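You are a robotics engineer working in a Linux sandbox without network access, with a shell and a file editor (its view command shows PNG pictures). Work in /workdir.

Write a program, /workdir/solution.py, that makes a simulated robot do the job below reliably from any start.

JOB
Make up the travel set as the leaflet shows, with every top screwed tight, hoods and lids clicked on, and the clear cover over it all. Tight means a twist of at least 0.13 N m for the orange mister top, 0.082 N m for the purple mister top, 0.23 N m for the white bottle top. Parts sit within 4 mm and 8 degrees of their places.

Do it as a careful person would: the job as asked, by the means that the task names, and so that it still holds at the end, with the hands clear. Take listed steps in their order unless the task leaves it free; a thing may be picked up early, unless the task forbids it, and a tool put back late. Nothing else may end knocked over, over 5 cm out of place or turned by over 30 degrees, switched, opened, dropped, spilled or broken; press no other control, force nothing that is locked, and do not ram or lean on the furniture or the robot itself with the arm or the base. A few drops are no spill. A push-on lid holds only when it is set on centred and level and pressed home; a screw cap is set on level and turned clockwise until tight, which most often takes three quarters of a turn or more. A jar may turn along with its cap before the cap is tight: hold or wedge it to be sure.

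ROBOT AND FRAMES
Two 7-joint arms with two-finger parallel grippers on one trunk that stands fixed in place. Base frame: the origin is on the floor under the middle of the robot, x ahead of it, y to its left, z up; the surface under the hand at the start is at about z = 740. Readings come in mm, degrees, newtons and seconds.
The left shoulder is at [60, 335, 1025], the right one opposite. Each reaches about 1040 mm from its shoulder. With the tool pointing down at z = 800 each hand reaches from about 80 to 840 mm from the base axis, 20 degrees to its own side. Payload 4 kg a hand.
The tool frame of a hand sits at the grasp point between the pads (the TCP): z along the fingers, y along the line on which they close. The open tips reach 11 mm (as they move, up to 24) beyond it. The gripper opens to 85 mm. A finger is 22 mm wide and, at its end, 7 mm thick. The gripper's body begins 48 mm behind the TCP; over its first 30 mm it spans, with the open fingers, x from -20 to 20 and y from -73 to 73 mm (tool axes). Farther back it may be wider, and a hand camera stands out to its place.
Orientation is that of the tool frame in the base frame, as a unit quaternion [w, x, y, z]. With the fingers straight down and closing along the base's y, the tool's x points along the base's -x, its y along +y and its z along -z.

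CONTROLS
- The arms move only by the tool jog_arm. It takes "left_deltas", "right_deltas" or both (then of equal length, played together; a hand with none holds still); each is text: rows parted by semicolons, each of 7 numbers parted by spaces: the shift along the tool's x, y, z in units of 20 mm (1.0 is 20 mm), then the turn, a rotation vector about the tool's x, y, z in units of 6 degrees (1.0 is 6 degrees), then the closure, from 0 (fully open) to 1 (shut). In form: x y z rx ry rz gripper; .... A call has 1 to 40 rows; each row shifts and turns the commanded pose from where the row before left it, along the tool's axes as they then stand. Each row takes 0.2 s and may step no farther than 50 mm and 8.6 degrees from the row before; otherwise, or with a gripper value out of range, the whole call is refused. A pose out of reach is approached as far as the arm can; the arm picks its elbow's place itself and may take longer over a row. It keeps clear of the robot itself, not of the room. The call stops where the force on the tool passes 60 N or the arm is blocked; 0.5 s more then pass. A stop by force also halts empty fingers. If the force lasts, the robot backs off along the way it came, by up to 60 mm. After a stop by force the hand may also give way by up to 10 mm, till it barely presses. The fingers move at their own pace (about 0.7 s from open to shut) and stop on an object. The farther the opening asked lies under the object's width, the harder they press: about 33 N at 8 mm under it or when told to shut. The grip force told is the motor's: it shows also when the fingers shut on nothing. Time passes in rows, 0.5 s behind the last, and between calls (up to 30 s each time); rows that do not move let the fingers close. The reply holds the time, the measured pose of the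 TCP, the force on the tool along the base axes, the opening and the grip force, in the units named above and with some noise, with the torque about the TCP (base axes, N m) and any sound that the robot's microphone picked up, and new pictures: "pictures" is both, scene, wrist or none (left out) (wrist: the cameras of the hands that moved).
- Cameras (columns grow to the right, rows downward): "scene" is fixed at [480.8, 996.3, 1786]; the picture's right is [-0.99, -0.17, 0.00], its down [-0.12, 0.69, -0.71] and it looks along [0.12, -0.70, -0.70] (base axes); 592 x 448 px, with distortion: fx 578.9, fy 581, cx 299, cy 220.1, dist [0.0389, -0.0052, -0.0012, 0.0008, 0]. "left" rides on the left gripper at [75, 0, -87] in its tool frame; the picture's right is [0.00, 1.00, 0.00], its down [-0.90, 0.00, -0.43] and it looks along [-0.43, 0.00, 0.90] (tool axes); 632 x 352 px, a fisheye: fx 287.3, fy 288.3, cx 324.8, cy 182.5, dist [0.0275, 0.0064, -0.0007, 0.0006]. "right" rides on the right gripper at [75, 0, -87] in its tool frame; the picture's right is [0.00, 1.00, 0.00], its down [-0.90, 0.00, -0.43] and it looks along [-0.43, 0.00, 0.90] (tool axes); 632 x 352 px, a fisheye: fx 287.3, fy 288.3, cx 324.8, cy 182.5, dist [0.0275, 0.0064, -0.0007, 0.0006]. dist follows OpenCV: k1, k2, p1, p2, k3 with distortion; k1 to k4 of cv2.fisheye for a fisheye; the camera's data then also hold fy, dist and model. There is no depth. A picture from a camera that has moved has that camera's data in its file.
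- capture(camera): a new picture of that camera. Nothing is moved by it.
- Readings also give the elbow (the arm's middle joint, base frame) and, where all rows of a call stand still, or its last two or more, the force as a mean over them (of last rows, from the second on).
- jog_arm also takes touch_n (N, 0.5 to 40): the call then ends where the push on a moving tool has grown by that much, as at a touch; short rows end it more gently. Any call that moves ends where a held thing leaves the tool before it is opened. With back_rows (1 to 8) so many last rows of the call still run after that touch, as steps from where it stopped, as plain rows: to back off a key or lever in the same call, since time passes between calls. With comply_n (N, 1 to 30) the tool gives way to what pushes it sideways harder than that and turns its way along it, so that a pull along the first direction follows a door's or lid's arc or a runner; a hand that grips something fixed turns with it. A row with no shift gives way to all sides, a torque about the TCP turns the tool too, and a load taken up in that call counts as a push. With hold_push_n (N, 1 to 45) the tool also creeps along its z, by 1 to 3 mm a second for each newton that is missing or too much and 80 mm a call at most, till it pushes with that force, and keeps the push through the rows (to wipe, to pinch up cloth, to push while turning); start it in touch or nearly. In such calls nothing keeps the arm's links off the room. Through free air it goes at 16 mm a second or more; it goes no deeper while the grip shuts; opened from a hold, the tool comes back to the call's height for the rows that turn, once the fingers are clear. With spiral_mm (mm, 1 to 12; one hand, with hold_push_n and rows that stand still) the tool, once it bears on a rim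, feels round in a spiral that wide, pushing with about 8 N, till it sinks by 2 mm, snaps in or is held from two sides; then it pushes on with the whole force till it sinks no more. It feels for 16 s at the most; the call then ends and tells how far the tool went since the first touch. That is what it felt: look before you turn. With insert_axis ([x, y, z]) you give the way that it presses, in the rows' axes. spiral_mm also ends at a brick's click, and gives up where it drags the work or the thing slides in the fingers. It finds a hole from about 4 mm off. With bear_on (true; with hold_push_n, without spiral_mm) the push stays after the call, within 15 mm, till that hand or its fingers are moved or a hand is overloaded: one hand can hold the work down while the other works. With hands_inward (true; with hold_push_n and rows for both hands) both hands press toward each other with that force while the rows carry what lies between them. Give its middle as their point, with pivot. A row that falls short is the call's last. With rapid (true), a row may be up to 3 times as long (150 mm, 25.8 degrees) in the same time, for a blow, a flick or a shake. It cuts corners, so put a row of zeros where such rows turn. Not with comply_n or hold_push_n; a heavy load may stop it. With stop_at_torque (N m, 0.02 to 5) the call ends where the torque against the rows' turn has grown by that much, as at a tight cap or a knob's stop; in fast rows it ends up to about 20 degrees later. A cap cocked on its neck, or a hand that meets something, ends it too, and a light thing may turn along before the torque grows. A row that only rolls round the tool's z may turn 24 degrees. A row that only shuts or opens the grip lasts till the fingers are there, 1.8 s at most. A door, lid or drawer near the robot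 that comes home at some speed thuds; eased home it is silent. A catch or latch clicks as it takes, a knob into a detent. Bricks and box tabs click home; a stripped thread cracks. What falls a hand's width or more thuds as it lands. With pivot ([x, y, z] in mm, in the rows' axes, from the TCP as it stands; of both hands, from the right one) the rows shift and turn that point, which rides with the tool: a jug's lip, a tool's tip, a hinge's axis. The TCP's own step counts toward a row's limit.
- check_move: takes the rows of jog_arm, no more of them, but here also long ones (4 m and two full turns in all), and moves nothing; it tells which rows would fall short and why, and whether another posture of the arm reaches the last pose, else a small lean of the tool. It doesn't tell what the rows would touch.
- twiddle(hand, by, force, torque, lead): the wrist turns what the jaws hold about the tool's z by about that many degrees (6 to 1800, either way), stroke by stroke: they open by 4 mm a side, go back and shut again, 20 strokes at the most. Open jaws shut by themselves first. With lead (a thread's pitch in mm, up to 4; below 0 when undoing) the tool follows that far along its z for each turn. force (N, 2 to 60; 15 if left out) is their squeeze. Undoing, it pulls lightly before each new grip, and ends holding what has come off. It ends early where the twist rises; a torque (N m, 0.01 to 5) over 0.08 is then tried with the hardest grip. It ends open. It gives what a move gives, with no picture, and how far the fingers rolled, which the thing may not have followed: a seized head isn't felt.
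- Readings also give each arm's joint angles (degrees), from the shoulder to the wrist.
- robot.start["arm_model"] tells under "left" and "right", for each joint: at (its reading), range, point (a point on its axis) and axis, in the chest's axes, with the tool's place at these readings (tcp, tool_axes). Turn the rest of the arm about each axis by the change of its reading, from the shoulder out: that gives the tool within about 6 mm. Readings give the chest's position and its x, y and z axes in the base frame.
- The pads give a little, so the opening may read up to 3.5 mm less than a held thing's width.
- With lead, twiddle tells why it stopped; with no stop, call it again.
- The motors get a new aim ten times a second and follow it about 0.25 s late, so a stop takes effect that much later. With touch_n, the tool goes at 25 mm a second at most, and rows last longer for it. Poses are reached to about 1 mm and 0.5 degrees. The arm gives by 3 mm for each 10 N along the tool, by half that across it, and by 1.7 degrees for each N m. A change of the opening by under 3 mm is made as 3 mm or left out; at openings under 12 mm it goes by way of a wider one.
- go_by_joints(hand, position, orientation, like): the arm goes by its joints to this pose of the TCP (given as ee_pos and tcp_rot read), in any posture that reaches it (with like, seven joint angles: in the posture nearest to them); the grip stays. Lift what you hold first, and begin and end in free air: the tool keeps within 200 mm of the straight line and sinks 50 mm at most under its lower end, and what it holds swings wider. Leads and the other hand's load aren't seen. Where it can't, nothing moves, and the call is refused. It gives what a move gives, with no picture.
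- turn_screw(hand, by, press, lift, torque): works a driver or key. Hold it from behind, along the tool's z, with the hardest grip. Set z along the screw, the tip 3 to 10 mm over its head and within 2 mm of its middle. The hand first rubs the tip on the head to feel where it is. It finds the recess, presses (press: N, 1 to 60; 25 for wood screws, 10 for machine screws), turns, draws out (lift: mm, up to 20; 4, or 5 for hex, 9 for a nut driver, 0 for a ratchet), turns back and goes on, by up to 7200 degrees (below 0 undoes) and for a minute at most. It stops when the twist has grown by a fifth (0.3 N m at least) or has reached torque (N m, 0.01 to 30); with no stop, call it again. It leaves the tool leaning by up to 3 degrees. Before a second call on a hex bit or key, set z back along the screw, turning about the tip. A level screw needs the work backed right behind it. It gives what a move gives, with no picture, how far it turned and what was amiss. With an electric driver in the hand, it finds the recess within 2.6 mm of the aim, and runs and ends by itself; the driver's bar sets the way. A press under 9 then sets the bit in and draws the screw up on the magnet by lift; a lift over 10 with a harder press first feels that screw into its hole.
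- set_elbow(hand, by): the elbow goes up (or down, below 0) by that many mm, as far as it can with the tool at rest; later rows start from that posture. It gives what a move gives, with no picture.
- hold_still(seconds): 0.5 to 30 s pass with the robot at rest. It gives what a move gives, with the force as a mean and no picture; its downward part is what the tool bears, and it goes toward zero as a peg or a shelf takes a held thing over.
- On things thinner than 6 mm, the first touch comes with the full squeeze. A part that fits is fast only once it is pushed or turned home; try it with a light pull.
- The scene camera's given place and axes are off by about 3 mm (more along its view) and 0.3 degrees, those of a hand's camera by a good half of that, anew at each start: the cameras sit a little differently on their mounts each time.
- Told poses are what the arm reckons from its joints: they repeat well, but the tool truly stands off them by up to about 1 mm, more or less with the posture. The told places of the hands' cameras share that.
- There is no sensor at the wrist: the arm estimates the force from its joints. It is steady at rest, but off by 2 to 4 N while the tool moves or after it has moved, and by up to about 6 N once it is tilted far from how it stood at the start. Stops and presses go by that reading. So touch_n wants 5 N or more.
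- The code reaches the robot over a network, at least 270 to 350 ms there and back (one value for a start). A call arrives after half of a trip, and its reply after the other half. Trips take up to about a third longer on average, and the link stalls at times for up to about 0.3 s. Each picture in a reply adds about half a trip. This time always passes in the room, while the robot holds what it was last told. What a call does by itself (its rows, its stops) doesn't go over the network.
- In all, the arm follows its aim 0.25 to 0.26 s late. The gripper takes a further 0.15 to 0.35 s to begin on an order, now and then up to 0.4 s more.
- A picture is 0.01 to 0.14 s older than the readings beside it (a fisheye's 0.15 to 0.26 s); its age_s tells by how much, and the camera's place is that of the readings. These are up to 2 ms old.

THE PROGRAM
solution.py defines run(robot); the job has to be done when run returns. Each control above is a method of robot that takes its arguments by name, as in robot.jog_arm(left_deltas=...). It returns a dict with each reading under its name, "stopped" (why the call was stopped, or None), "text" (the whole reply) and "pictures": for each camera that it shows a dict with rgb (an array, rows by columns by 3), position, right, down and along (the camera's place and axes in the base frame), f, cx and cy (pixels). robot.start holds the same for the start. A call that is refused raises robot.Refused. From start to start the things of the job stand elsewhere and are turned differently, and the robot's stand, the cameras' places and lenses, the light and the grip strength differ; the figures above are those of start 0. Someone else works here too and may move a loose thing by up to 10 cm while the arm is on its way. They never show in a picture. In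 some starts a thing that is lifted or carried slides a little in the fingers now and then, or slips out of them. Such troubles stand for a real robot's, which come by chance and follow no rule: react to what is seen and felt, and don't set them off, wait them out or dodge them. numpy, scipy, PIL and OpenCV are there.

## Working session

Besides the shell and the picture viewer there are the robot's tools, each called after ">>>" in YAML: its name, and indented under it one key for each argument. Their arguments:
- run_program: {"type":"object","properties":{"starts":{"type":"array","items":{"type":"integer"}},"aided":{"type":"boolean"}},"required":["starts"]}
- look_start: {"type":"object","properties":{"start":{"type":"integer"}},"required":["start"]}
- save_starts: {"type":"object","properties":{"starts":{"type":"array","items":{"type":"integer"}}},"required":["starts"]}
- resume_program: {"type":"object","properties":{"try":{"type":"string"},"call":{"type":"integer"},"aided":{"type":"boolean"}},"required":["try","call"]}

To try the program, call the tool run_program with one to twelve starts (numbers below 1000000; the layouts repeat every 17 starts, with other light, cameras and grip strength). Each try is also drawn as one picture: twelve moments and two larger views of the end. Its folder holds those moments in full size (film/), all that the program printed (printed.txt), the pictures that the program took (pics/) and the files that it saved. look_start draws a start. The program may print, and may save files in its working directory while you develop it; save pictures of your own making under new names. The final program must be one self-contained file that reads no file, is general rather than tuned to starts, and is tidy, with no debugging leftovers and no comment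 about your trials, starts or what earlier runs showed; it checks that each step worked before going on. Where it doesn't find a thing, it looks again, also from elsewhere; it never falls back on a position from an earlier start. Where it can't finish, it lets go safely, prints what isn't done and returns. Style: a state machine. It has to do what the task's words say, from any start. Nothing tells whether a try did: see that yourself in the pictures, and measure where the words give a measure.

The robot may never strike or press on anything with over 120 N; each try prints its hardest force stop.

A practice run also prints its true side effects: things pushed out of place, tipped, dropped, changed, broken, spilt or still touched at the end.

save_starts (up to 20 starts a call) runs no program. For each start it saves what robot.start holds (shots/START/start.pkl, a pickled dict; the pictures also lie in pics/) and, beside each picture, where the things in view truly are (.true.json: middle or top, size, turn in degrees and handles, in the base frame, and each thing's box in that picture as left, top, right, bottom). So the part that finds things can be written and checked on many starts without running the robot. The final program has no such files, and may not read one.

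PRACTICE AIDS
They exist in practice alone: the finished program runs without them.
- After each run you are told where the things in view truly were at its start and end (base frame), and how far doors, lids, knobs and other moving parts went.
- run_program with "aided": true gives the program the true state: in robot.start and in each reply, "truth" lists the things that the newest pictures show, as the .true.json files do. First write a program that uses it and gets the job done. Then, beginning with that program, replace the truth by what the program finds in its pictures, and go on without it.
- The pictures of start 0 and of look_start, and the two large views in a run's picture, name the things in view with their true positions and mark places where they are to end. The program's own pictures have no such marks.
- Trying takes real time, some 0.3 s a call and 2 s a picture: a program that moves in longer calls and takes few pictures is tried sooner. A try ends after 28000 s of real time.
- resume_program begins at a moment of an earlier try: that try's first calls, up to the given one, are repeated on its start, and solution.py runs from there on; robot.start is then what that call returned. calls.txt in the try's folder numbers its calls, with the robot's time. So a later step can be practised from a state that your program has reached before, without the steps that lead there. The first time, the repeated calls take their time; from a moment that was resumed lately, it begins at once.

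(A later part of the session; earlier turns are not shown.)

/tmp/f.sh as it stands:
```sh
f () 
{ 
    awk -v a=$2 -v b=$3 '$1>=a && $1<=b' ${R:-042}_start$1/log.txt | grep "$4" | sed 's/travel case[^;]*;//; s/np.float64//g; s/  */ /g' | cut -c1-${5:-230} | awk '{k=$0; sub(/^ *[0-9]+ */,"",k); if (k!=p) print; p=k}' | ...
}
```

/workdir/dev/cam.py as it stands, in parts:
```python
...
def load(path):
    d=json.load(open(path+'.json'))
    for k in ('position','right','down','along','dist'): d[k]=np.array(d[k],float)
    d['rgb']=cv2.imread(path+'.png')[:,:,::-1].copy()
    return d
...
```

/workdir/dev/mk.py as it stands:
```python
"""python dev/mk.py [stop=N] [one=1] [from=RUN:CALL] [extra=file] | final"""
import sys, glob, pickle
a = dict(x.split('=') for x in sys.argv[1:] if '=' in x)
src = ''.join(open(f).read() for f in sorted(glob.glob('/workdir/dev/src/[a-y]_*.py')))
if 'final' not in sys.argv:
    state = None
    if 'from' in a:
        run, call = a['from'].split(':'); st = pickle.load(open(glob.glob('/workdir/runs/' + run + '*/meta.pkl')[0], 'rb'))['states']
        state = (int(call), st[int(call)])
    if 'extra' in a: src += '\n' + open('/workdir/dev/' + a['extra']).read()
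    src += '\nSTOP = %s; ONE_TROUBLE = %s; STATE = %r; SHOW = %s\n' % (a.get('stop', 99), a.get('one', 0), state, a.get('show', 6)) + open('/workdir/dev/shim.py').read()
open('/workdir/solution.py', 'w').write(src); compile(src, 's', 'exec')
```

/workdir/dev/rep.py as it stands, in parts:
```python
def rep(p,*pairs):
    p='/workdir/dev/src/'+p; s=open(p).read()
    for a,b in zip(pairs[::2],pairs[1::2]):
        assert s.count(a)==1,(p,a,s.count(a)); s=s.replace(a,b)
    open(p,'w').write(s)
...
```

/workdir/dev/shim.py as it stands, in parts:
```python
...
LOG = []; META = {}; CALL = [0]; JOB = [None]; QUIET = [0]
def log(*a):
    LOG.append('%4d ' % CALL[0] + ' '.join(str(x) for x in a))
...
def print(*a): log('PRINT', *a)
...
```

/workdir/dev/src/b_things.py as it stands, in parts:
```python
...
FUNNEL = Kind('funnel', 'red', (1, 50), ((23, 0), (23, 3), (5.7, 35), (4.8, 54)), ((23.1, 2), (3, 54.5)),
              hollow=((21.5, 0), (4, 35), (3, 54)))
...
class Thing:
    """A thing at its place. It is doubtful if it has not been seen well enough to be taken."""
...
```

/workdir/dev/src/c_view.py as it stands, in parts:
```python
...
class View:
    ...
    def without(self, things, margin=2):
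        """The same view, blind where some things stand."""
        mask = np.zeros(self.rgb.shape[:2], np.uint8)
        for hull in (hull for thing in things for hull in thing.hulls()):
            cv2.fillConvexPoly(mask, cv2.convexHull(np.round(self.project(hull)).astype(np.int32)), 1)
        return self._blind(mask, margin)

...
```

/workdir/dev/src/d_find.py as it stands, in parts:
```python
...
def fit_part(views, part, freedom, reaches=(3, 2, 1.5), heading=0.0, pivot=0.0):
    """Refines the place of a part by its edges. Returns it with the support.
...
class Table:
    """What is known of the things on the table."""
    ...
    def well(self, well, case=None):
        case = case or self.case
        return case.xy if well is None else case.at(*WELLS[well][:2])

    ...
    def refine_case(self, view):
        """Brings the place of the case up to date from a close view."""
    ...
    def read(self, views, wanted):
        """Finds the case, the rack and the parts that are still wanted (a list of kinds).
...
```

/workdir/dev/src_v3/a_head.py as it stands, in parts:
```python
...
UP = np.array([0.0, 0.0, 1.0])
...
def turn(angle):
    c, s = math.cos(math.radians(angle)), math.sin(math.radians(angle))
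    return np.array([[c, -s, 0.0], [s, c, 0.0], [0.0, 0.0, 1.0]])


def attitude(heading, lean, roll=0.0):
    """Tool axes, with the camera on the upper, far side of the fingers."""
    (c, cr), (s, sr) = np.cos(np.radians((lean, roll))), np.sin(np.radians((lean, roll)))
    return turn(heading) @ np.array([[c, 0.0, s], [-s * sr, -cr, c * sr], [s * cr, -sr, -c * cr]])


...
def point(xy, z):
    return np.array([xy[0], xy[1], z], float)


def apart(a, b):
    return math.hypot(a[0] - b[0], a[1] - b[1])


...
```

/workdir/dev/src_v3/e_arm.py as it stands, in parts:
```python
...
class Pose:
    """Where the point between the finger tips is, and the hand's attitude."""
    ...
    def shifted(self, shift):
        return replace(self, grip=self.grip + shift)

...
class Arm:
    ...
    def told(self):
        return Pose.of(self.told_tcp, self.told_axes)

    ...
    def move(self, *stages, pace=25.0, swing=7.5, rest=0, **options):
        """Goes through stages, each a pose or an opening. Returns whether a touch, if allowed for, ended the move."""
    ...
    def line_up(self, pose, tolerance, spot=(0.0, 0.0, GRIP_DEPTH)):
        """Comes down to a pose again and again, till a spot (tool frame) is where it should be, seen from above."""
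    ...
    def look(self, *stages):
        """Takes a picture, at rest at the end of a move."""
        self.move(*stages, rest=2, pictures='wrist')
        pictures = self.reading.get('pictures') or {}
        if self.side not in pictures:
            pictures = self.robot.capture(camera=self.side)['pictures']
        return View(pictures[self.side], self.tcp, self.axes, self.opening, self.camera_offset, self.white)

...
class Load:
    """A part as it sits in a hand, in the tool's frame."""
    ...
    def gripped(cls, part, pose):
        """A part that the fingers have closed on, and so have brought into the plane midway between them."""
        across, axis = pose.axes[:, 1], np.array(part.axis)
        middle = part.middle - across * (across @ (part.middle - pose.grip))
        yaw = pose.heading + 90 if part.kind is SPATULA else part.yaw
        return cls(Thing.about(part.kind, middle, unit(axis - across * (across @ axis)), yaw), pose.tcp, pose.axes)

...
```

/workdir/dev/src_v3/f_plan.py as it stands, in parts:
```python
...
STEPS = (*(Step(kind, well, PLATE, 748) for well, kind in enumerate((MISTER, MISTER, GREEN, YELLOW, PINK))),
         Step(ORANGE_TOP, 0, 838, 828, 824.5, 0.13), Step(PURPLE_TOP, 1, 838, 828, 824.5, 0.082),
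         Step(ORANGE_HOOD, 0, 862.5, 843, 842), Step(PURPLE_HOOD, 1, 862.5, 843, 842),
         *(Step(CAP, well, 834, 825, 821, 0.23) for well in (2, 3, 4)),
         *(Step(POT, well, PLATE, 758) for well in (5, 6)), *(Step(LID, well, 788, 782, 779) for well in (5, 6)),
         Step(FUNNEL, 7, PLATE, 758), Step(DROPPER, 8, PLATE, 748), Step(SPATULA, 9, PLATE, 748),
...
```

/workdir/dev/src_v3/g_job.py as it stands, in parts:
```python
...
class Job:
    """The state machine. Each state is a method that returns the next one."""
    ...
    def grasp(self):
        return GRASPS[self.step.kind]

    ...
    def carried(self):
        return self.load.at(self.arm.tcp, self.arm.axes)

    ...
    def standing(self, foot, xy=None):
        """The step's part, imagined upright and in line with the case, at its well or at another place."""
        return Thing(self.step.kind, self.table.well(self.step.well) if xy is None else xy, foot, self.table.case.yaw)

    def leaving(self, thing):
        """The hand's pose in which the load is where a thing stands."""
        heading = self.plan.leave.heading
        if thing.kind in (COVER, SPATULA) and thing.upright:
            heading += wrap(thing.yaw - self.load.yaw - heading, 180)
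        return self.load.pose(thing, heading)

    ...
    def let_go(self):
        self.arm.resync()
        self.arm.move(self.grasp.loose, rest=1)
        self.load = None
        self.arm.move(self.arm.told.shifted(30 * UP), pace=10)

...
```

```bash
cd /workdir; cp -r dev/src dev/src_v4; python - <<'E'
exec(open('/workdir/dev/rep.py').read())
import inspect
print(open('/workdir/dev/rep.py').read())
E
cat > dev/x7.py <<'E'
# experiment: the funnel alone, tipped into its well again and again with deliberate aim errors
TRIALS = [('straight', (0, 0), 0, 0), ('tip', (0, 0), 2.5, 12), ('tip', (1.5, 0), 2.5, 12), ('tip', (-1.5, 0), 2.5, 12), ('tip', (0, 1.5), 2.5, 12), ('tip', (0, -1.5), 2.5, 12),
          ('tip', (1.5, 1.5), 1.5, 15), ('tip', (-1.5, -1.5), 1.5, 15), ('tip', (1.5, -1.5), 3.5, 15), ('tip', (-1.5, 1.5), 3.5, 15)]
RES = []
_init = Job.__init__
def init(self, robot):
    _init(self, robot); self.todo = [STEPS[16]]
Job.__init__ = init
_read = Table.read
Table.read = lambda self, views, wanted: _read(self, views, [s.kind for s in STEPS])
def insert(self):
    arm, step = self.arm, self.step
    mode, err, over, tilt = TRIALS[len(RES)]
    heading = self.plan.leave.heading
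    target = self.target + turn(heading)[:2, :2] @ err
    def at(ahead, height, tilt=0):
        return self.leaving(Thing(step.kind, target + ahead * turn(heading)[:2, 0], height, 0, tuple(-attitude(heading, tilt)[:, 2])))
    case = self.table.case.xy; note = ''
    if mode == 'straight':
        arm.line_up(at(0, step.rim + 6), 1.0, self.load.foot)
        arm.line_up(at(0, step.rim + 2.5), 0.35, self.load.foot)
        view = arm.look()
        part, s = fit_part([view], self.carried, (1.5, 0.3, 0.5, 0.3, 1, 1), heading=arm.pose.heading, pivot=52)
        self.table.refine_case(view.without([part]))
        note = 'hover %s' % ((part.xy - self.table.well(7)) @ turn(heading)[:2, :2]).round(1)
        arm.move(at(0, step.seat - 3), pace=2.5, touch_n=6)
    else:
        arm.line_up(at(3.5, step.rim + 10, tilt), 0.6, self.load.foot)
        if arm.move(at(3.5, step.rim + 1.5, tilt), pace=2.5, touch_n=7): note += 'touch1 '
        arm.move(at(-over, step.rim + 0.5, tilt), pace=2)
        note += 'F%.0f ' % np.linalg.norm(arm.read('wrist_force'))
        if arm.move(at(-over, step.rim - 5), pace=2, swing=2.5, touch_n=12): note += 'touch2 '
        note += 'F%.0f ' % np.linalg.norm(arm.read('wrist_force'))
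        arm.move(at(-0.5, step.seat - 3), pace=2.5, touch_n=6)
    foot = self.carried.foot
    self.let_go()
    view = arm.look(40, Pose(point(target, 860), heading, 25))
    tr = [t for t in self.robot.truth if 'funnel' in t['name']][0]
    self.table.refine_case(view.without([self.standing(step.seat)]))
    RES.append('%s%s' % ('ok' if tr['foot_top_z'][0] < 760 and tr['tilt'] < 2 else 'BAD', '' if foot < step.seat + 3 else '^'))
    log('!! TRIAL', TRIALS[len(RES) - 1], 'foot %.1f' % foot, note, 'true', tr['foot_top_z'], tr['tilt'], 'case moved %.1f' % apart(case, self.table.case.xy))
    if len(RES) == len(TRIALS):
        LOG.insert(0, '!! ' + ' '.join(RES)); return self.finish
    part = self.standing(step.seat)
    if tr['tilt'] >= 2 or tr['foot_top_z'][0] >= 760:
        part = Thing(FUNNEL, np.array(tr['centre'][:2], float), 758 if tr['tilt'] > 2 else 770)
    pose = self.plan.hold.pose(part, heading)
    arm.move(self.grasp.wide); arm.line_up(pose.shifted(25 * UP), 1.0); arm.move(pose, pace=5, touch_n=8)
    arm.move(2, rest=1); self.load = Load.gripped(part, arm.pose)
    arm.move(arm.told.shifted(25 * UP), pace=4)
    return self.aim
Job.insert = insert
E
python dev/mk.py extra=x7.py show=1
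```

```text
def rep(p,*pairs):
    p='/workdir/dev/src/'+p; s=open(p).read()
    for a,b in zip(pairs[::2],pairs[1::2]):
        assert s.count(a)==1,(p,a,s.count(a)); s=s.replace(a,b)
    open(p,'w').write(s)
def between(p,a,b,new):
    p='/workdir/dev/src/'+p; s=open(p).read(); i=s.index(a); j=s.index(b,i) if b else len(s)
    open(p,'w').write(s[:i]+new+s[j:])
```

>>> run_program:
  starts: [40,15,47,38,6,1,26,42]
  aided: true

```text
start 40: the program ran to its end; ended at 402 s after 194 calls; force stops 0; side effects: none; picture: runs/046_start40/film.png
truly, at the start (base frame, mm): travel case middle [703.0, 33.0, 755.0], turned -85.0 degrees; mister bottle middle [657.0, -184.0, 785.0], turned -106.0 degrees; mister bottle middle [641.0, -245.0, 785.0], turned -121.0 degrees; green squeeze bottle middle [567.0, 25.0, 783.0], turned -100.0 degrees; yellow squeeze bottle middle [573.0, -126.0, 783.0], turned -60.0 degrees; pink squeeze bottle middle [521.0, -55.0, 783.0], turned -86.0 degrees; cream pot middle [549.0, 204.0, 755.0], turned -125.0 degrees; cream pot middle [581.0, 116.0, 755.0], turned -85.0 degrees; travel funnel middle [577.0, 276.0, 767.0], turned -83.0 degrees; dropper middle [724.0, -354.0, 788.0], turned -92.0 degrees; cream spatula middle [726.0, -304.0, 785.0], turned -92.0 degrees; case cover middle [673.0, 421.0, 806.0], turned -11.0 degrees; orange mister top middle [728.0, -239.0, 803.0], turned -92.0 degrees; orange mister hood middle [658.0, -297.0, 752.0], turned -79.0 degrees; purple mister top middle [730.0, -184.0, 803.0], turned -92.0 degrees; purple mister hood middle [542.0, -343.0, 752.0], turned -107.0 degrees
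truly, at the end (base frame, mm): travel case middle [703.0, 31.0, 755.0], turned -84.0 degrees; mister bottle middle [657.0, -184.0, 785.0], turned -106.0 degrees; mister bottle middle [641.0, -245.0, 785.0], turned -121.0 degrees; green squeeze bottle middle [567.0, 25.0, 783.0], turned -100.0 degrees; yellow squeeze bottle middle [573.0, -126.0, 783.0], turned -60.0 degrees; pink squeeze bottle middle [521.0, -55.0, 783.0], turned -86.0 degrees; cream pot middle [549.0, 204.0, 755.0], turned -125.0 degrees; cream pot middle [581.0, 116.0, 755.0], turned -85.0 degrees; travel funnel middle [671.0, 6.0, 790.0], turned -96.0 degrees; dropper middle [724.0, -354.0, 788.0], turned -92.0 degrees; cream spatula middle [726.0, -304.0, 785.0], turned -92.0 degrees; case cover middle [673.0, 421.0, 806.0], turned -11.0 degrees; orange mister top middle [728.0, -239.0, 803.0], turned -92.0 degrees; orange mister hood middle [658.0, -297.0, 752.0], turned -79.0 degrees; purple mister top middle [730.0, -184.0, 803.0], turned -92.0 degrees; purple mister hood middle [542.0, -343.0, 752.0], turned -107.0 degrees
left | 1 | cpu 16 | !! ok ok ok ok ok ok ok ok BAD^ BAD

start 15: the program ran to its end; ended at 505 s after 218 calls; force stops 0; side effects: none; picture: runs/046_start15/film.png
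truly, at the start (base frame, mm): travel case middle [733.0, 24.0, 755.0], turned -91.0 degrees; mister bottle middle [621.0, -185.0, 785.0], turned -86.0 degrees; mister bottle middle [638.0, -258.0, 785.0], turned -89.0 degrees; green squeeze bottle middle [549.0, 34.0, 783.0], turned -94.0 degrees; yellow squeeze bottle middle [557.0, -133.0, 783.0], turned -55.0 degrees; pink squeeze bottle middle [620.0, 11.0, 783.0], turned -100.0 degrees; cream pot middle [598.0, 182.0, 755.0], turned -83.0 degrees; cream pot middle [610.0, 108.0, 755.0], turned -94.0 degrees; travel funnel middle [545.0, 265.0, 767.0], turned -128.0 degrees; dropper middle [712.0, -379.0, 788.0], turned -119.0 degrees; cream spatula middle [736.0, -335.0, 785.0], turned -119.0 degrees; case cover middle [713.0, 425.0, 806.0], turned 3.0 degrees; orange mister top middle [767.0, -278.0, 803.0], turned -119.0 degrees; orange mister hood middle [578.0, -293.0, 752.0], turned -89.0 degrees; purple mister top middle [793.0, -230.0, 803.0], turned -119.0 degrees; purple mister hood middle [560.0, -378.0, 752.0], turned -83.0 degrees
truly, at the end (base frame, mm): travel case middle [736.0, 16.0, 755.0], turned -90.0 degrees; mister bottle middle [621.0, -185.0, 785.0], turned -86.0 degrees; mister bottle middle [638.0, -258.0, 785.0], turned -89.0 degrees; green squeeze bottle middle [549.0, 34.0, 783.0], turned -94.0 degrees; yellow squeeze bottle middle [557.0, -133.0, 783.0], turned -55.0 degrees; pink squeeze bottle middle [620.0, 11.0, 783.0], turned -100.0 degrees; cream pot middle [598.0, 182.0, 755.0], turned -83.0 degrees; cream pot middle [610.0, 108.0, 755.0], turned -94.0 degrees; travel funnel middle [704.0, -5.0, 785.0], turned 175.0 degrees; dropper middle [712.0, -379.0, 788.0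], turned -119.0 degrees; cream spatula middle [736.0, -335.0, 785.0], turned -119.0 degrees; case cover middle [713.0, 425.0, 806.0], turned 3.0 degrees; orange mister top middle [767.0, -278.0, 803.0], turned -119.0 degrees; orange mister hood middle [578.0, -293.0, 752.0], turned -89.0 degrees; purple mister top middle [793.0, -230.0, 803.0], turned -119.0 degrees; purple mister hood middle [560.0, -378.0, 752.0], turned -83.0 degrees
left | 1 | cpu 30 | !! BAD^ BAD BAD^ BAD BAD BAD^ BAD BAD ok^ ok

start 47: the program ran to its end; ended at 407 s after 195 calls; force stops 0; side effects: none; picture: runs/046_start47/film.png
truly, at the start (base frame, mm): travel case middle [710.0, 42.0, 755.0], turned -75.0 degrees; mister bottle middle [641.0, -174.0, 785.0], turned -86.0 degrees; mister bottle middle [643.0, -241.0, 785.0], turned -93.0 degrees; green squeeze bottle middle [561.0, 42.0, 783.0], turned -89.0 degrees; yellow squeeze bottle middle [543.0, -118.0, 783.0], turned -118.0 degrees; pink squeeze bottle middle [563.0, -44.0, 783.0], turned -80.0 degrees; cream pot middle [544.0, 194.0, 755.0], turned -95.0 degrees; cream pot middle [528.0, 113.0, 755.0], turned -87.0 degrees; travel funnel middle [535.0, 274.0, 767.0], turned -75.0 degrees; dropper middle [772.0, -375.0, 788.0], turned -69.0 degrees; cream spatula middle [754.0, -328.0, 785.0], turned -69.0 degrees; case cover middle [742.0, 387.0, 806.0], turned 1.0 degrees; orange mister top middle [731.0, -267.0, 803.0], turned -69.0 degrees; orange mister hood middle [626.0, -296.0, 752.0], turned -97.0 degrees; purple mister top middle [712.0, -216.0, 803.0], turned -69.0 degrees; purple mister hood middle [562.0, -390.0, 752.0], turned -84.0 degrees
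truly, at the end (base frame, mm): travel case middle [711.0, 40.0, 755.0], turned -75.0 degrees; mister bottle middle [641.0, -174.0, 785.0], turned -86.0 degrees; mister bottle middle [643.0, -241.0, 785.0], turned -93.0 degrees; green squeeze bottle middle [561.0, 42.0, 783.0], turned -89.0 degrees; yellow squeeze bottle middle [543.0, -118.0, 783.0], turned -118.0 degrees; pink squeeze bottle middle [563.0, -44.0, 783.0], turned -80.0 degrees; cream pot middle [544.0, 194.0, 755.0], turned -95.0 degrees; cream pot middle [528.0, 113.0, 755.0], turned -87.0 degrees; travel funnel middle [686.0, 11.0, 785.0], turned -92.0 degrees; dropper middle [772.0, -375.0, 788.0], turned -69.0 degrees; cream spatula middle [754.0, -328.0, 785.0], turned -69.0 degrees; case cover middle [742.0, 387.0, 806.0], turned 1.0 degrees; orange mister top middle [731.0, -267.0, 803.0], turned -69.0 degrees; orange mister hood middle [626.0, -296.0, 752.0], turned -97.0 degrees; purple mister top middle [712.0, -216.0, 803.0], turned -69.0 degrees; purple mister hood middle [562.0, -390.0, 752.0], turned -84.0 degrees
left | 1 | cpu 16 | !! ok ok ok ok ok ok BAD^ ok^ ok ok^

start 38: the program ran to its end; ended at 385 s after 185 calls; force stops 0; side effects: none; picture: runs/046_start38/film.png
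truly, at the start (base frame, mm): travel case middle [721.0, 49.0, 755.0], turned -97.0 degrees; mister bottle middle [680.0, -155.0, 785.0], turned -94.0 degrees; mister bottle middle [625.0, -159.0, 785.0], turned -86.0 degrees; green squeeze bottle middle [543.0, 35.0, 783.0], turned -102.0 degrees; yellow squeeze bottle middle [580.0, -87.0, 783.0], turned -78.0 degrees; pink squeeze bottle middle [565.0, -25.0, 783.0], turned -88.0 degrees; cream pot middle [550.0, 208.0, 755.0], turned -103.0 degrees; cream pot middle [578.0, 137.0, 755.0], turned -104.0 degrees; travel funnel middle [551.0, 278.0, 767.0], turned -85.0 degrees; dropper middle [769.0, -368.0, 788.0], turned -92.0 degrees; cream spatula middle [771.0, -318.0, 785.0], turned -92.0 degrees; case cover middle [741.0, 430.0, 806.0], turned -16.0 degrees; orange mister top middle [774.0, -253.0, 803.0], turned -92.0 degrees; orange mister hood middle [669.0, -244.0, 752.0], turned -128.0 degrees; purple mister top middle [776.0, -198.0, 803.0], turned -92.0 degrees; purple mister hood middle [649.0, -360.0, 752.0], turned -116.0 degrees
truly, at the end (base frame, mm): travel case middle [722.0, 48.0, 755.0], turned -97.0 degrees; mister bottle middle [680.0, -155.0, 785.0], turned -94.0 degrees; mister bottle middle [625.0, -159.0, 785.0], turned -86.0 degrees; green squeeze bottle middle [543.0, 35.0, 783.0], turned -102.0 degrees; yellow squeeze bottle middle [580.0, -87.0, 783.0], turned -78.0 degrees; pink squeeze bottle middle [565.0, -25.0, 783.0], turned -88.0 degrees; cream pot middle [550.0, 208.0, 755.0], turned -103.0 degrees; cream pot middle [578.0, 137.0, 755.0], turned -104.0 degrees; travel funnel middle [688.0, 29.0, 791.0], turned -94.0 degrees; dropper middle [769.0, -368.0, 788.0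], turned -92.0 degrees; cream spatula middle [771.0, -318.0, 785.0], turned -92.0 degrees; case cover middle [741.0, 430.0, 806.0], turned -16.0 degrees; orange mister top middle [774.0, -253.0, 803.0], turned -92.0 degrees; orange mister hood middle [669.0, -244.0, 752.0], turned -128.0 degrees; purple mister top middle [776.0, -198.0, 803.0], turned -92.0 degrees; purple mister hood middle [649.0, -360.0, 752.0], turned -116.0 degrees
left | 1 | cpu 16 | !! ok ok ok ok ok ok BAD^ BAD^ BAD^ BAD

start 6: the program ran to its end; ended at 407 s after 195 calls; force stops 0; side effects: none; picture: runs/046_start6/film.png
truly, at the start (base frame, mm): travel case middle [703.0, 32.0, 755.0], turned -85.0 degrees; mister bottle middle [657.0, -184.0, 785.0], turned -106.0 degrees; mister bottle middle [641.0, -245.0, 785.0], turned -122.0 degrees; green squeeze bottle middle [567.0, 25.0, 783.0], turned -100.0 degrees; yellow squeeze bottle middle [573.0, -126.0, 783.0], turned -60.0 degrees; pink squeeze bottle middle [521.0, -55.0, 783.0], turned -86.0 degrees; cream pot middle [549.0, 203.0, 755.0], turned -125.0 degrees; cream pot middle [581.0, 116.0, 755.0], turned -85.0 degrees; travel funnel middle [577.0, 276.0, 767.0], turned -83.0 degrees; dropper middle [724.0, -354.0, 788.0], turned -92.0 degrees; cream spatula middle [726.0, -304.0, 785.0], turned -92.0 degrees; case cover middle [673.0, 421.0, 806.0], turned -11.0 degrees; orange mister top middle [728.0, -239.0, 803.0], turned -92.0 degrees; orange mister hood middle [658.0, -298.0, 752.0], turned -79.0 degrees; purple mister top middle [730.0, -184.0, 803.0], turned -92.0 degrees; purple mister hood middle [542.0, -343.0, 752.0], turned -107.0 degrees
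truly, at the end (base frame, mm): travel case middle [703.0, 32.0, 755.0], turned -85.0 degrees; mister bottle middle [657.0, -184.0, 785.0], turned -106.0 degrees; mister bottle middle [641.0, -245.0, 785.0], turned -122.0 degrees; green squeeze bottle middle [567.0, 25.0, 783.0], turned -100.0 degrees; yellow squeeze bottle middle [573.0, -126.0, 783.0], turned -60.0 degrees; pink squeeze bottle middle [521.0, -55.0, 783.0], turned -86.0 degrees; cream pot middle [549.0, 203.0, 755.0], turned -125.0 degrees; cream pot middle [581.0, 116.0, 755.0], turned -85.0 degrees; travel funnel middle [671.0, 7.0, 790.0], turned -95.0 degrees; dropper middle [724.0, -354.0, 788.0], turned -92.0 degrees; cream spatula middle [726.0, -304.0, 785.0], turned -92.0 degrees; case cover middle [673.0, 421.0, 806.0], turned -11.0 degrees; orange mister top middle [728.0, -239.0, 803.0], turned -92.0 degrees; orange mister hood middle [658.0, -298.0, 752.0], turned -79.0 degrees; purple mister top middle [730.0, -184.0, 803.0], turned -92.0 degrees; purple mister hood middle [542.0, -343.0, 752.0], turned -107.0 degrees
left | 1 | cpu 16 | !! ok ok ok ok ok ok ok ok^ BAD^ BAD^

start 1: the program ran to its end; ended at 412 s after 192 calls; force stops 0; side effects: none; picture: runs/046_start1/film.png
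truly, at the start (base frame, mm): travel case middle [713.0, 46.0, 755.0], turned -96.0 degrees; mister bottle middle [645.0, -159.0, 785.0], turned -83.0 degrees; mister bottle middle [616.0, -243.0, 785.0], turned -84.0 degrees; green squeeze bottle middle [571.0, 35.0, 783.0], turned -71.0 degrees; yellow squeeze bottle middle [578.0, -119.0, 783.0], turned -103.0 degrees; pink squeeze bottle middle [537.0, -49.0, 783.0], turned -62.0 degrees; cream pot middle [531.0, 207.0, 755.0], turned -91.0 degrees; cream pot middle [585.0, 116.0, 755.0], turned -109.0 degrees; travel funnel middle [586.0, 323.0, 767.0], turned -105.0 degrees; dropper middle [712.0, -365.0, 788.0], turned -94.0 degrees; cream spatula middle [715.0, -315.0, 785.0], turned -94.0 degrees; case cover middle [675.0, 445.0, 806.0], turned -3.0 degrees; orange mister top middle [719.0, -250.0, 803.0], turned -94.0 degrees; purple mister top middle [722.0, -195.0, 803.0], turned -94.0 degrees; purple mister hood middle [650.0, -367.0, 752.0], turned -116.0 degrees; white bottle top middle [553.0, -199.0, 751.0], turned -74.0 degrees
truly, at the end (base frame, mm): travel case middle [714.0, 45.0, 755.0], turned -96.0 degrees; mister bottle middle [645.0, -159.0, 785.0], turned -83.0 degrees; mister bottle middle [616.0, -243.0, 785.0], turned -84.0 degrees; green squeeze bottle middle [571.0, 35.0, 783.0], turned -71.0 degrees; yellow squeeze bottle middle [578.0, -119.0, 783.0], turned -103.0 degrees; pink squeeze bottle middle [537.0, -49.0, 783.0], turned -62.0 degrees; cream pot middle [531.0, 207.0, 755.0], turned -91.0 degrees; cream pot middle [585.0, 116.0, 755.0], turned -109.0 degrees; travel funnel middle [679.0, 27.0, 790.0], turned 176.0 degrees; dropper middle [712.0, -365.0, 788.0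], turned -94.0 degrees; cream spatula middle [715.0, -315.0, 785.0], turned -94.0 degrees; case cover middle [675.0, 445.0, 806.0], turned -3.0 degrees; orange mister top middle [719.0, -250.0, 803.0], turned -94.0 degrees; orange mister hood middle [783.0, -211.0, 752.0], turned -82.0 degrees; purple mister top middle [722.0, -195.0, 803.0], turned -94.0 degrees; purple mister hood middle [650.0, -367.0, 752.0], turned -116.0 degrees
left | 1 | cpu 16 | !! ok ok ok ok ok ok BAD^ BAD^ BAD BAD

start 26: the program ran to its end; ended at 574 s after 247 calls; force stops 0; side effects: none; picture: runs/046_start26/film.png
truly, at the start (base frame, mm): travel case middle [668.0, 26.0, 755.0], turned -91.0 degrees; mister bottle middle [646.0, -170.0, 785.0], turned -99.0 degrees; mister bottle middle [616.0, -245.0, 785.0], turned -86.0 degrees; green squeeze bottle middle [558.0, 48.0, 783.0], turned -82.0 degrees; yellow squeeze bottle middle [532.0, -99.0, 783.0], turned -85.0 degrees; pink squeeze bottle middle [559.0, -31.0, 783.0], turned -91.0 degrees; cream pot middle [550.0, 185.0, 755.0], turned -72.0 degrees; cream pot middle [539.0, 109.0, 755.0], turned -99.0 degrees; travel funnel middle [565.0, 286.0, 767.0], turned -87.0 degrees; dropper middle [764.0, -387.0, 788.0], turned -80.0 degrees; cream spatula middle [756.0, -337.0, 785.0], turned -80.0 degrees; case cover middle [777.0, 405.0, 806.0], turned 8.0 degrees; orange mister top middle [745.0, -273.0, 803.0], turned -80.0 degrees; orange mister hood middle [661.0, -281.0, 752.0], turned -84.0 degrees; purple mister top middle [735.0, -219.0, 803.0], turned -80.0 degrees; purple mister hood middle [645.0, -357.0, 752.0], turned -89.0 degrees
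truly, at the end (base frame, mm): travel case middle [668.0, 26.0, 755.0], turned -91.0 degrees; mister bottle middle [646.0, -170.0, 785.0], turned -99.0 degrees; mister bottle middle [616.0, -245.0, 785.0], turned -86.0 degrees; green squeeze bottle middle [558.0, 48.0, 783.0], turned -82.0 degrees; yellow squeeze bottle middle [532.0, -99.0, 783.0], turned -85.0 degrees; pink squeeze bottle middle [559.0, -31.0, 783.0], turned -91.0 degrees; cream pot middle [550.0, 185.0, 755.0], turned -72.0 degrees; cream pot middle [539.0, 109.0, 755.0], turned -99.0 degrees; travel funnel middle [637.0, 5.0, 785.0], turned 170.0 degrees; dropper middle [764.0, -387.0, 788.0], turned -80.0 degrees; cream spatula middle [756.0, -337.0, 785.0], turned -80.0 degrees; case cover middle [777.0, 405.0, 806.0], turned 8.0 degrees; orange mister top middle [745.0, -273.0, 803.0], turned -80.0 degrees; orange mister hood middle [661.0, -281.0, 752.0], turned -84.0 degrees; purple mister top middle [735.0, -219.0, 803.0], turned -80.0 degrees; purple mister hood middle [645.0, -357.0, 752.0], turned -89.0 degrees
left | 1 | cpu 37 | !! ok ok ok ok ok ok BAD^ ok ok ok

start 42: the program ran to its end; ended at 386 s after 189 calls; force stops 0; side effects: none; picture: runs/046_start42/film.png
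truly, at the start (base frame, mm): travel case middle [673.0, 38.0, 755.0], turned -91.0 degrees; mister bottle middle [674.0, -182.0, 785.0], turned -86.0 degrees; mister bottle middle [640.0, -252.0, 785.0], turned -88.0 degrees; green squeeze bottle middle [562.0, 24.0, 783.0], turned -96.0 degrees; yellow squeeze bottle middle [528.0, -110.0, 783.0], turned -79.0 degrees; pink squeeze bottle middle [558.0, -42.0, 783.0], turned -100.0 degrees; cream pot middle [561.0, 195.0, 755.0], turned -93.0 degrees; cream pot middle [531.0, 113.0, 755.0], turned -107.0 degrees; travel funnel middle [542.0, 279.0, 767.0], turned -81.0 degrees; dropper middle [760.0, -351.0, 788.0], turned -115.0 degrees; cream spatula middle [781.0, -305.0, 785.0], turned -115.0 degrees; case cover middle [743.0, 418.0, 806.0], turned -2.0 degrees; orange mister top middle [808.0, -246.0, 803.0], turned -115.0 degrees; orange mister hood middle [676.0, -304.0, 752.0], turned -70.0 degrees; purple mister top middle [831.0, -196.0, 803.0], turned -115.0 degrees; purple mister hood middle [654.0, -385.0, 752.0], turned -98.0 degrees
truly, at the end (base frame, mm): travel case middle [675.0, 35.0, 755.0], turned -90.0 degrees; mister bottle middle [674.0, -182.0, 785.0], turned -86.0 degrees; mister bottle middle [640.0, -252.0, 785.0], turned -88.0 degrees; green squeeze bottle middle [562.0, 24.0, 783.0], turned -96.0 degrees; yellow squeeze bottle middle [528.0, -110.0, 783.0], turned -79.0 degrees; pink squeeze bottle middle [558.0, -42.0, 783.0], turned -100.0 degrees; cream pot middle [561.0, 195.0, 755.0], turned -93.0 degrees; cream pot middle [531.0, 113.0, 755.0], turned -107.0 degrees; travel funnel middle [641.0, 14.0, 790.0], turned -96.0 degrees; dropper middle [760.0, -351.0, 788.0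], turned -115.0 degrees; cream spatula middle [781.0, -305.0, 785.0], turned -115.0 degrees; case cover middle [743.0, 418.0, 806.0], turned -2.0 degrees; orange mister top middle [808.0, -246.0, 803.0], turned -115.0 degrees; orange mister hood middle [676.0, -304.0, 752.0], turned -70.0 degrees; purple mister top middle [831.0, -196.0, 803.0], turned -115.0 degrees; purple mister hood middle [654.0, -385.0, 752.0], turned -98.0 degrees
left | 1 | cpu 16 | !! ok ok ok ok^ ok BAD^ BAD^ BAD^ BAD^ BAD
```

```bash
cd /workdir/runs; for s in 15 40 47 38 42 26; do echo "-- $s"; grep -E "TRIAL|TROUBLE" 046_start$s/log.txt | sed "s/!! TRIAL//; s/case moved/cm/; s/\.0\b//g" | cut -c1-140; done; R=046; . /tmp/f.sh; f 15 14 60 '' 190 70
```

```text
-- 15
  17 !! TROUBLE approach the funnel is not where it was seen
  59  ('straight', (0, 0), 0, 0) foot 770 hover [0.5 0. ] true [758, 823] 16 cm 0.3
  79  ('tip', (0, 0), 2.5, 12) foot 758.7 F4 F4  true [758, 823] 17 cm 0.2
  95  ('tip', (1.5, 0), 2.5, 12) foot 761.6 F5 F6  true [758, 823] 18 cm 0.2
 112  ('tip', (-1.5, 0), 2.5, 12) foot 758.3 F6 F4  true [758, 823] 16 cm 0.1
 129  ('tip', (0, 1.5), 2.5, 12) foot 760.7 F6 F3  true [758, 824] 19 cm 0.2
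 146  ('tip', (0, -1.5), 2.5, 12) foot 762.7 F4 F5  true [758, 823] 15 cm 0.3
 164  ('tip', (1.5, 1.5), 1.5, 15) foot 760.6 F3 F4  true [758, 824] 18 cm 0.2
 181  ('tip', (-1.5, -1.5), 1.5, 15) foot 760.8 F4 F3  true [758, 823] 16 cm 0.5
 198  ('tip', (1.5, -1.5), 3.5, 15) foot 762.7 F4 F4  true [758, 812] 0 cm 0.4
 215  ('tip', (-1.5, 1.5), 3.5, 15) foot 759.6 F7 F4  true [758, 812] 0 cm 0.9
-- 40
  32  ('straight', (0, 0), 0, 0) foot 758 hover [0.2 0.1] true [758, 812] 0 cm 0.2
  49  ('tip', (0, 0), 2.5, 12) foot 757.9 F1 F2  true [758, 812] 0 cm 0.1
  67  ('tip', (1.5, 0), 2.5, 12) foot 758.2 F1 F1  true [758, 812] 0 cm 0.6
  86  ('tip', (-1.5, 0), 2.5, 12) foot 758.6 F2 F3  true [758, 812] 0 cm 0.1
 105  ('tip', (0, 1.5), 2.5, 12) foot 758.8 F2 F3  true [758, 812] 0 cm 0.1
 124  ('tip', (0, -1.5), 2.5, 12) foot 758.5 F3 F3  true [758, 812] 0 cm 0.4
 141  ('tip', (1.5, 1.5), 1.5, 15) foot 758.3 F1 F2  true [758, 812] 0 cm 0.1
 157  ('tip', (-1.5, -1.5), 1.5, 15) foot 759 F3 F3  true [758, 812] 0 cm 1.4
 175  ('tip', (1.5, -1.5), 3.5, 15) foot 768.3 F2 F3  true [757, 824] 16 cm 0.4
 191  ('tip', (-1.5, 1.5), 3.5, 15) foot 758.7 F3 F3  true [757, 824] 16 cm 0.4
-- 47
  35  ('straight', (0, 0), 0, 0) foot 758.6 hover [ 0.1 -1.2] true [758, 812] 0 cm 0.8
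  53  ('tip', (0, 0), 2.5, 12) foot 758.5 F1 F1  true [758, 812] 0 cm 0.8
  71  ('tip', (1.5, 0), 2.5, 12) foot 758.1 F2 F2  true [758, 812] 0 cm 0.5
  87  ('tip', (-1.5, 0), 2.5, 12) foot 758.4 F2 F2  true [758, 812] 0 cm 1.2
 106  ('tip', (0, 1.5), 2.5, 12) foot 758.5 F2 F1  true [758, 812] 0 cm 0.9
 122  ('tip', (0, -1.5), 2.5, 12) foot 758.2 F1 F2  true [758, 812] 0 cm 0.6
 143  ('tip', (1.5, 1.5), 1.5, 15) foot 768.4 F3 F8  true [756, 825] 17 cm 0.7
 159  ('tip', (-1.5, -1.5), 1.5, 15) foot 765.4 F2 F3  true [758, 812] 0 cm 0.4
 176  ('tip', (1.5, -1.5), 3.5, 15) foot 757.9 F2 F1  true [758, 812] 0 cm 1.9
 192  ('tip', (-1.5, 1.5), 3.5, 15) foot 767.1 F2 F6  true [758, 812] 0 cm 2.5
-- 38
  31  ('straight', (0, 0), 0, 0) foot 757.9 hover [ 0.  -0.2] true [758, 812] 0 cm 0.2
  48  ('tip', (0, 0), 2.5, 12) foot 758.5 F2 F3  true [758, 812] 0 cm 0.2
  64  ('tip', (1.5, 0), 2.5, 12) foot 757.9 F2 F2  true [758, 812] 0 cm 0.3
  80  ('tip', (-1.5, 0), 2.5, 12) foot 758.5 F2 F1  true [758, 812] 0 cm 0.5
  97  ('tip', (0, 1.5), 2.5, 12) foot 758.4 F3 F1  true [758, 812] 0 cm 0.4
 113  ('tip', (0, -1.5), 2.5, 12) foot 758.1 F3 F3  true [758, 812] 0 cm 0.1
 129  ('tip', (1.5, 1.5), 1.5, 15) foot 768.5 F3 F8  true [758, 823] 16 cm 0.4
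 147  ('tip', (-1.5, -1.5), 1.5, 15) foot 761.3 F2 F2  true [758, 823] 17 cm 0.4
 164  ('tip', (1.5, -1.5), 3.5, 15) foot 761 F2 F1  true [757, 824] 18 cm 0.5
 182  ('tip', (-1.5, 1.5), 3.5, 15) foot 757.5 F2 F2  true [758, 824] 17 cm 0.1
-- 42
  30  ('straight', (0, 0), 0, 0) foot 757.9 hover [0.2 0.2] true [758, 812] 0 cm 0.2
  48  ('tip', (0, 0), 2.5, 12) foot 758.3 F5 F2  true [758, 812] 0 cm 0.4
  65  ('tip', (1.5, 0), 2.5, 12) foot 757.9 F3 F2  true [758, 812] 0 cm 0
  82  ('tip', (-1.5, 0), 2.5, 12) foot 766.7 F6 F5  true [758, 812] 0 cm 0.1
  99  ('tip', (0, 1.5), 2.5, 12) foot 758.4 F5 F3  true [758, 812] 0 cm 0.3
 115  ('tip', (0, -1.5), 2.5, 12) foot 766.7 F6 F5  true [757, 823] 16 cm 0.4
 133  ('tip', (1.5, 1.5), 1.5, 15) foot 762 F2 F1  true [757, 824] 17 cm 0.1
 152  ('tip', (-1.5, -1.5), 1.5, 15) foot 761.8 F3 F2  true [758, 823] 16 cm 0.3
 169  ('tip', (1.5, -1.5), 3.5, 15) foot 762.9 F2 F2  true [757, 823] 16 cm 0.2
 186  ('tip', (-1.5, 1.5), 3.5, 15) foot 759.4 F2 F3  true [757, 823] 16 cm 0.4
-- 26
  31  ('straight', (0, 0), 0, 0) foot 758.2 hover [0.2 0. ] true [758, 812] 0 cm 0.1
  49  ('tip', (0, 0), 2.5, 12) foot 758.3 F3 F2  true [758, 812] 0 cm 0.4
  66  ('tip', (1.5, 0), 2.5, 12) foot 757.8 F2 F2  true [758, 812] 0 cm 0.4
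  82  ('tip', (-1.5, 0), 2.5, 12) foot 758.4 F4 F1  true [758, 812] 0 cm 0.4
 100  ('tip', (0, 1.5), 2.5, 12) foot 758.5 F3 F3  true [758, 812] 0 cm 0.2
 117  ('tip', (0, -1.5), 2.5, 12) foot 758.2 F3 F2  true [758, 812] 0 cm 0.3
 136  ('tip', (1.5, 1.5), 1.5, 15) foot 771.7 touch1 F8 F8  true [745, 811] 98 cm 0
 144 !! TROUBLE aim the funnel has left the fingers
 205  ('tip', (-1.5, -1.5), 1.5, 15) foot 759.2 F3 F1  true [758, 812] 0 cm 0.1
 225  ('tip', (1.5, -1.5), 3.5, 15) foot 758 F3 F1  true [758, 812] 0 cm 0.4
 244  ('tip', (-1.5, 1.5), 3.5, 15) foot 760 F4 F3  true [758, 812] 0 cm 0.4
 14 . jog l 68s [703.8 370.2 950.6] h0.1 l25.0 r-0.0 F [1.5, 0.7, 4.1] o 85.3 0.1 J 
 15 . go_ l 71s [545.5 266. 950.3] h-7.8 l25.2 r0.1 F [2.6, 0.8, 2.8] o 85.3 0.0 J [-42 30 -69 112 54 42 -48] 
 16 . jog l 73s [545.7 266. 950.2] h-7.9 l25.1 r-0.0 F [2.6, 0.8, 2.8] o 23.7 0.1 J 
 16 truth travel funnel [545, 265] y-128 t0 [740, 794]
 17 . jog l 76s [545.9 266.3 815.2] h-8.3 l24.9 r-0.0 F [2.4, 0.2, 6.1] o 23.7 0.1 J 
 17 truth travel funnel [577, 309] y-128 t0 [740, 794]
 17 fit funnel(555.8,269.2,740.0 y0.0 ax0.0,0.0) -> funnel(554.8,269.0,740.0 y-0.0 ax0.0,-0.0) top [554.78 268.99 794. ] s0.12
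 17 !! TROUBLE approach the funnel is not where it was seen
 17 PRINT approach: the funnel is not where it was seen
 17 == recover funnel at well 8
 18 . jog l 78s [546. 266.4 815.4] h-8.3 l24.9 r-0.0 F [2.4, 0.2, 6.2] o 23.7 0.1 J 
 19 . jog l 80s [545.9 265.5 950.4] h-8.3 l24.9 r-0.0 F [2.3, 0.8, 2.0] o 23.7 0.0 J 
 20 . go_ l 84s [ 400.4 450. 1040.2] h19.9 l10.2 r0.1 F [1.7, -0.2, 1.7] o 23.7 0.0 J [-93 19 -92 104 24 68 -26] 
 20 == survey funnel at well 8
 21 . go_ r 87s [ 559.5 -275.2 949.9] h12.0 l25.0 r-0.2 F [2.0, -0.8, 0.3] o 85.3 0.0 J [-43 33 -70 109 53 42 -40] 
 22 . jog r 89s [ 559.1 -275.3 918.7] h12.0 l25.2 r0.1 F [-0.2, 1.5, -0.9] o 85.3 0.0 J 
 22 truth travel funnel [577, 309] y-128 t0 [740, 794]
 23 . jog r 93s [558.8 -45.4 919.4] h12.0 l25.2 r0.1 F [-0.2, 0.7, -0.2] o 85.3 0.0 J 
 23 truth travel funnel [577, 309] y-128 t0 [740, 794]
 24 . jog r 96s [728.6 -45.5 919.2] h12.0 l25.2 r0.1 F [0.2, 0.9, -1.1] o 85.3 0.0 J 
 24 truth travel funnel [577, 309] y-128 t0 [740, 794]
 25 . jog r 99s [ 729.3 -275.6 918.7] h12.0 l25.2 r0.1 F [0.0, 0.7, -0.5] o 85.3 0.0 J 
 25 truth travel funnel [577, 309] y-128 t0 [740, 794]
 26 . jog r 101s [ 729.4 -275.6 950.4] h12.0 l25.2 r0.1 F [0.3, 0.7, 0.0] o 85.3 0.0 J 
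 27 . go_ r 105s [ 400.3 -450.1 1039.9] h-20.2 l10.1 r0.2 F [1.4, 0.7, -0.5] o 85.3 0.0 J [-93 20 -93 104 25 68 -26] 
 28 . go_ l 108s [559.4 424.3 949.4] h12.2 l24.8 r-0.1 F [-0.2, 0.2, 3.4] o 23.7 0.0 J [-58 36 -72 108 59 48 -53] 
 29 . jog l 111s [559.3 424.3 918.5] h11.6 l25.1 r0.1 F [0.8, 2.4, 2.9] o 85.3 0.1 J 
 29 truth travel funnel [577, 309] y-128 t0 [740, 794]
 30 . jog l 114s [558.6 175.4 918.5] h11.6 l25.0 r0.3 F [1.8, 1.5, 2.6] o 85.3 0.0 J 
 30 truth travel funnel [577, 309] y-128 t0 [740, 794]
 31 . jog l 118s [728. 174.9 919. ] h11.6 l25.0 r0.3 F [4.2, 2.4, 3.9] o 85.3 0.1 J 
 31 truth travel funnel [577, 309] y-128 t0 [740, 794]
 32 . jog l 122s [729.6 424.5 919.5] h11.6 l25.1 r0.2 F [0.9, 1.7, 3.9] o 85.3 0.0 J 
 32 truth travel funnel [577, 309] y-128 t0 [740, 794]
 32 case case(732.0,23.7,740.0 y-91.5 ax0.0,0.0) s0.95
 32 world ['case(732.0,23.7,740.0 y-91.5 ax0.0,0.0)', 'rack(750.0,-308.0,740.0 y-120.0 ax0.0,0.0)', 'purple mi(792.5,-230.4,818.0 y-120.0 ax0.0,0.0)', 'orange mi(765.0,-277.0,818.0 y-120.0 a
 32 == choose funnel at well 8
 32 == inspect funnel at well 8
 33 . jog l 134s [728.8 424.4 950.2] h11.6 l25.1 r0.2 F [0.8, 2.2, 0.7] o 85.3 0.0 J 
 34 . go_ l 137s [538.4 309.8 950. ] h-2.9 l31.1 r-0.0 F [2.5, 1.1, 5.0] o 85.3 0.0 J [-49 24 -66 120 60 30 -55] 
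 35 . jog l 139s [538.3 310.4 881.4] h-3.0 l31.6 r0.0 F [1.7, -0.1, 3.8] o 85.3 0.0 J 
 35 truth travel funnel [577, 309] y-128 t0 [740, 794]
 36 . jog l 142s [542.8 400. 881.7] h-3.0 l31.6 r0.0 F [2.7, -0.3, 3.4] o 85.3 0.0 J 
 36 truth travel funnel [577, 309] y-128 t0 [740, 794]
 37 . jog l 144s [562.2 308.9 881.9] h-3.1 l19.0 r0.1 F [1.8, 1.7, 2.3] o 85.3 0.1 J 
 37 truth travel funnel [577, 309] y-128 t0 [740, 794]
 38 . jog l 147s [533.5 220.7 881.8] h-3.1 l31.3 r0.1 F [2.5, 1.6, 4.0] o 85.3 0.1 J 
 38 truth travel funnel [577, 309] y-128 t0 [740, 794]
 38 search funnel funnel(577.6,309.2,740.0 y-85.3 ax-0.4,-0.2) 0.168
 38 fit funnel(577.6,309.2,740.0 y-85.3 ax-0.4,-0.2) -> funnel(577.6,309.2,740.0 y-85.3 ax-0.4,-0.2) top [577.25 308.97 794.01] s0.76
 38 inspected choose funnel(577.4,309.1,740.0 y0.0 ax0.0,0.0)
 38 == choose funnel at well 8
 38 plan left funnel(577.4,309.1,740.0 y0.0 ax0.0,0.0) take [577.4 309.1 792. ] h29.1 l25.0 r0.0 leave [700.4 2.5 810. ] h-27.4 l25.0 r0.0 Hold(lean=25, height=52, short=0.0) 
 38 == approach funnel at well 8
 39 . jog l 152s [532.9 220.4 949.4] h-3.1 l31.3 r0.1 F [1.7, 1.1, 4.0] o 85.3 0.0 J 
 40 . go_ l 154s [577.2 309.2 950.3] h29.4 l24.9 r-0.1 F [2.1, 1.4, 2.6] o 85.3 0.0 J [-16 26 -40 102 48 49 -78] 
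 41 . jog l 157s [577.2 309.4 950.1] h29.3 l25.0 r-0.1 F [2.1, 1.4, 2.6] o 23.7 0.1 J 
 41 truth travel funnel [577, 309] y-128 t0 [740, 794]
 42 . jog l 159s [577.7 309.1 815.6] h28.9 l24.9 r0.0 F [3.2, 2.6, 3.4] o 23.7 0.1 J 
 42 truth travel funnel [577, 309] y-128 t0 [740, 794]
 42 fit funnel(577.6,308.9,740.0 y0.0 ax0.0,0.0) -> funnel(576.9,308.6,740.0 y-0.0 ax0.0,0.0) top [576.91 308.59 793.98] s0.63
 42 == grip funnel at well 8
 43 . jog l 161s [577.4 308.5 814. ] h29.0 l24.9 r0.1 F [2.8, 1.2, 2.6] o 23.7 0.0 J 
 44 . jog l 163s [576.8 309.3 790.9] h28.9 l24.8 r0.0 F [1.4, 0.8, 3.6] o 23.7 0.0 J {'touch_n': 8} 
 45 . jog l 164s [576.9 309.4 791.3] h29.0 l24.9 r0.1 F [1.6, 1.0, 3.5] o 10.9 24.7 J 
 45 == aim funnel at well 8
 46 . jog l 166s [576.9 308.6 803.5] h28.9 l24.9 r0.0 F [0.8, 2.4, -0.3] o 10.9 25.4 J 
 47 . jog l 173s [647.1 29. 883.7] h-27.7 l24.8 r0.1 F [1.9, 0.7, 2.7] o 10.9 25.7 J 
 48 . jog l 174s [647.3 29.1 884.2] h-27.7 l24.8 r0.1 F [1.9, 0.7, 2.7] o 10.9 25.5 J 
 48 truth travel funnel [648, 29] y175 t0 [833, 887]
```

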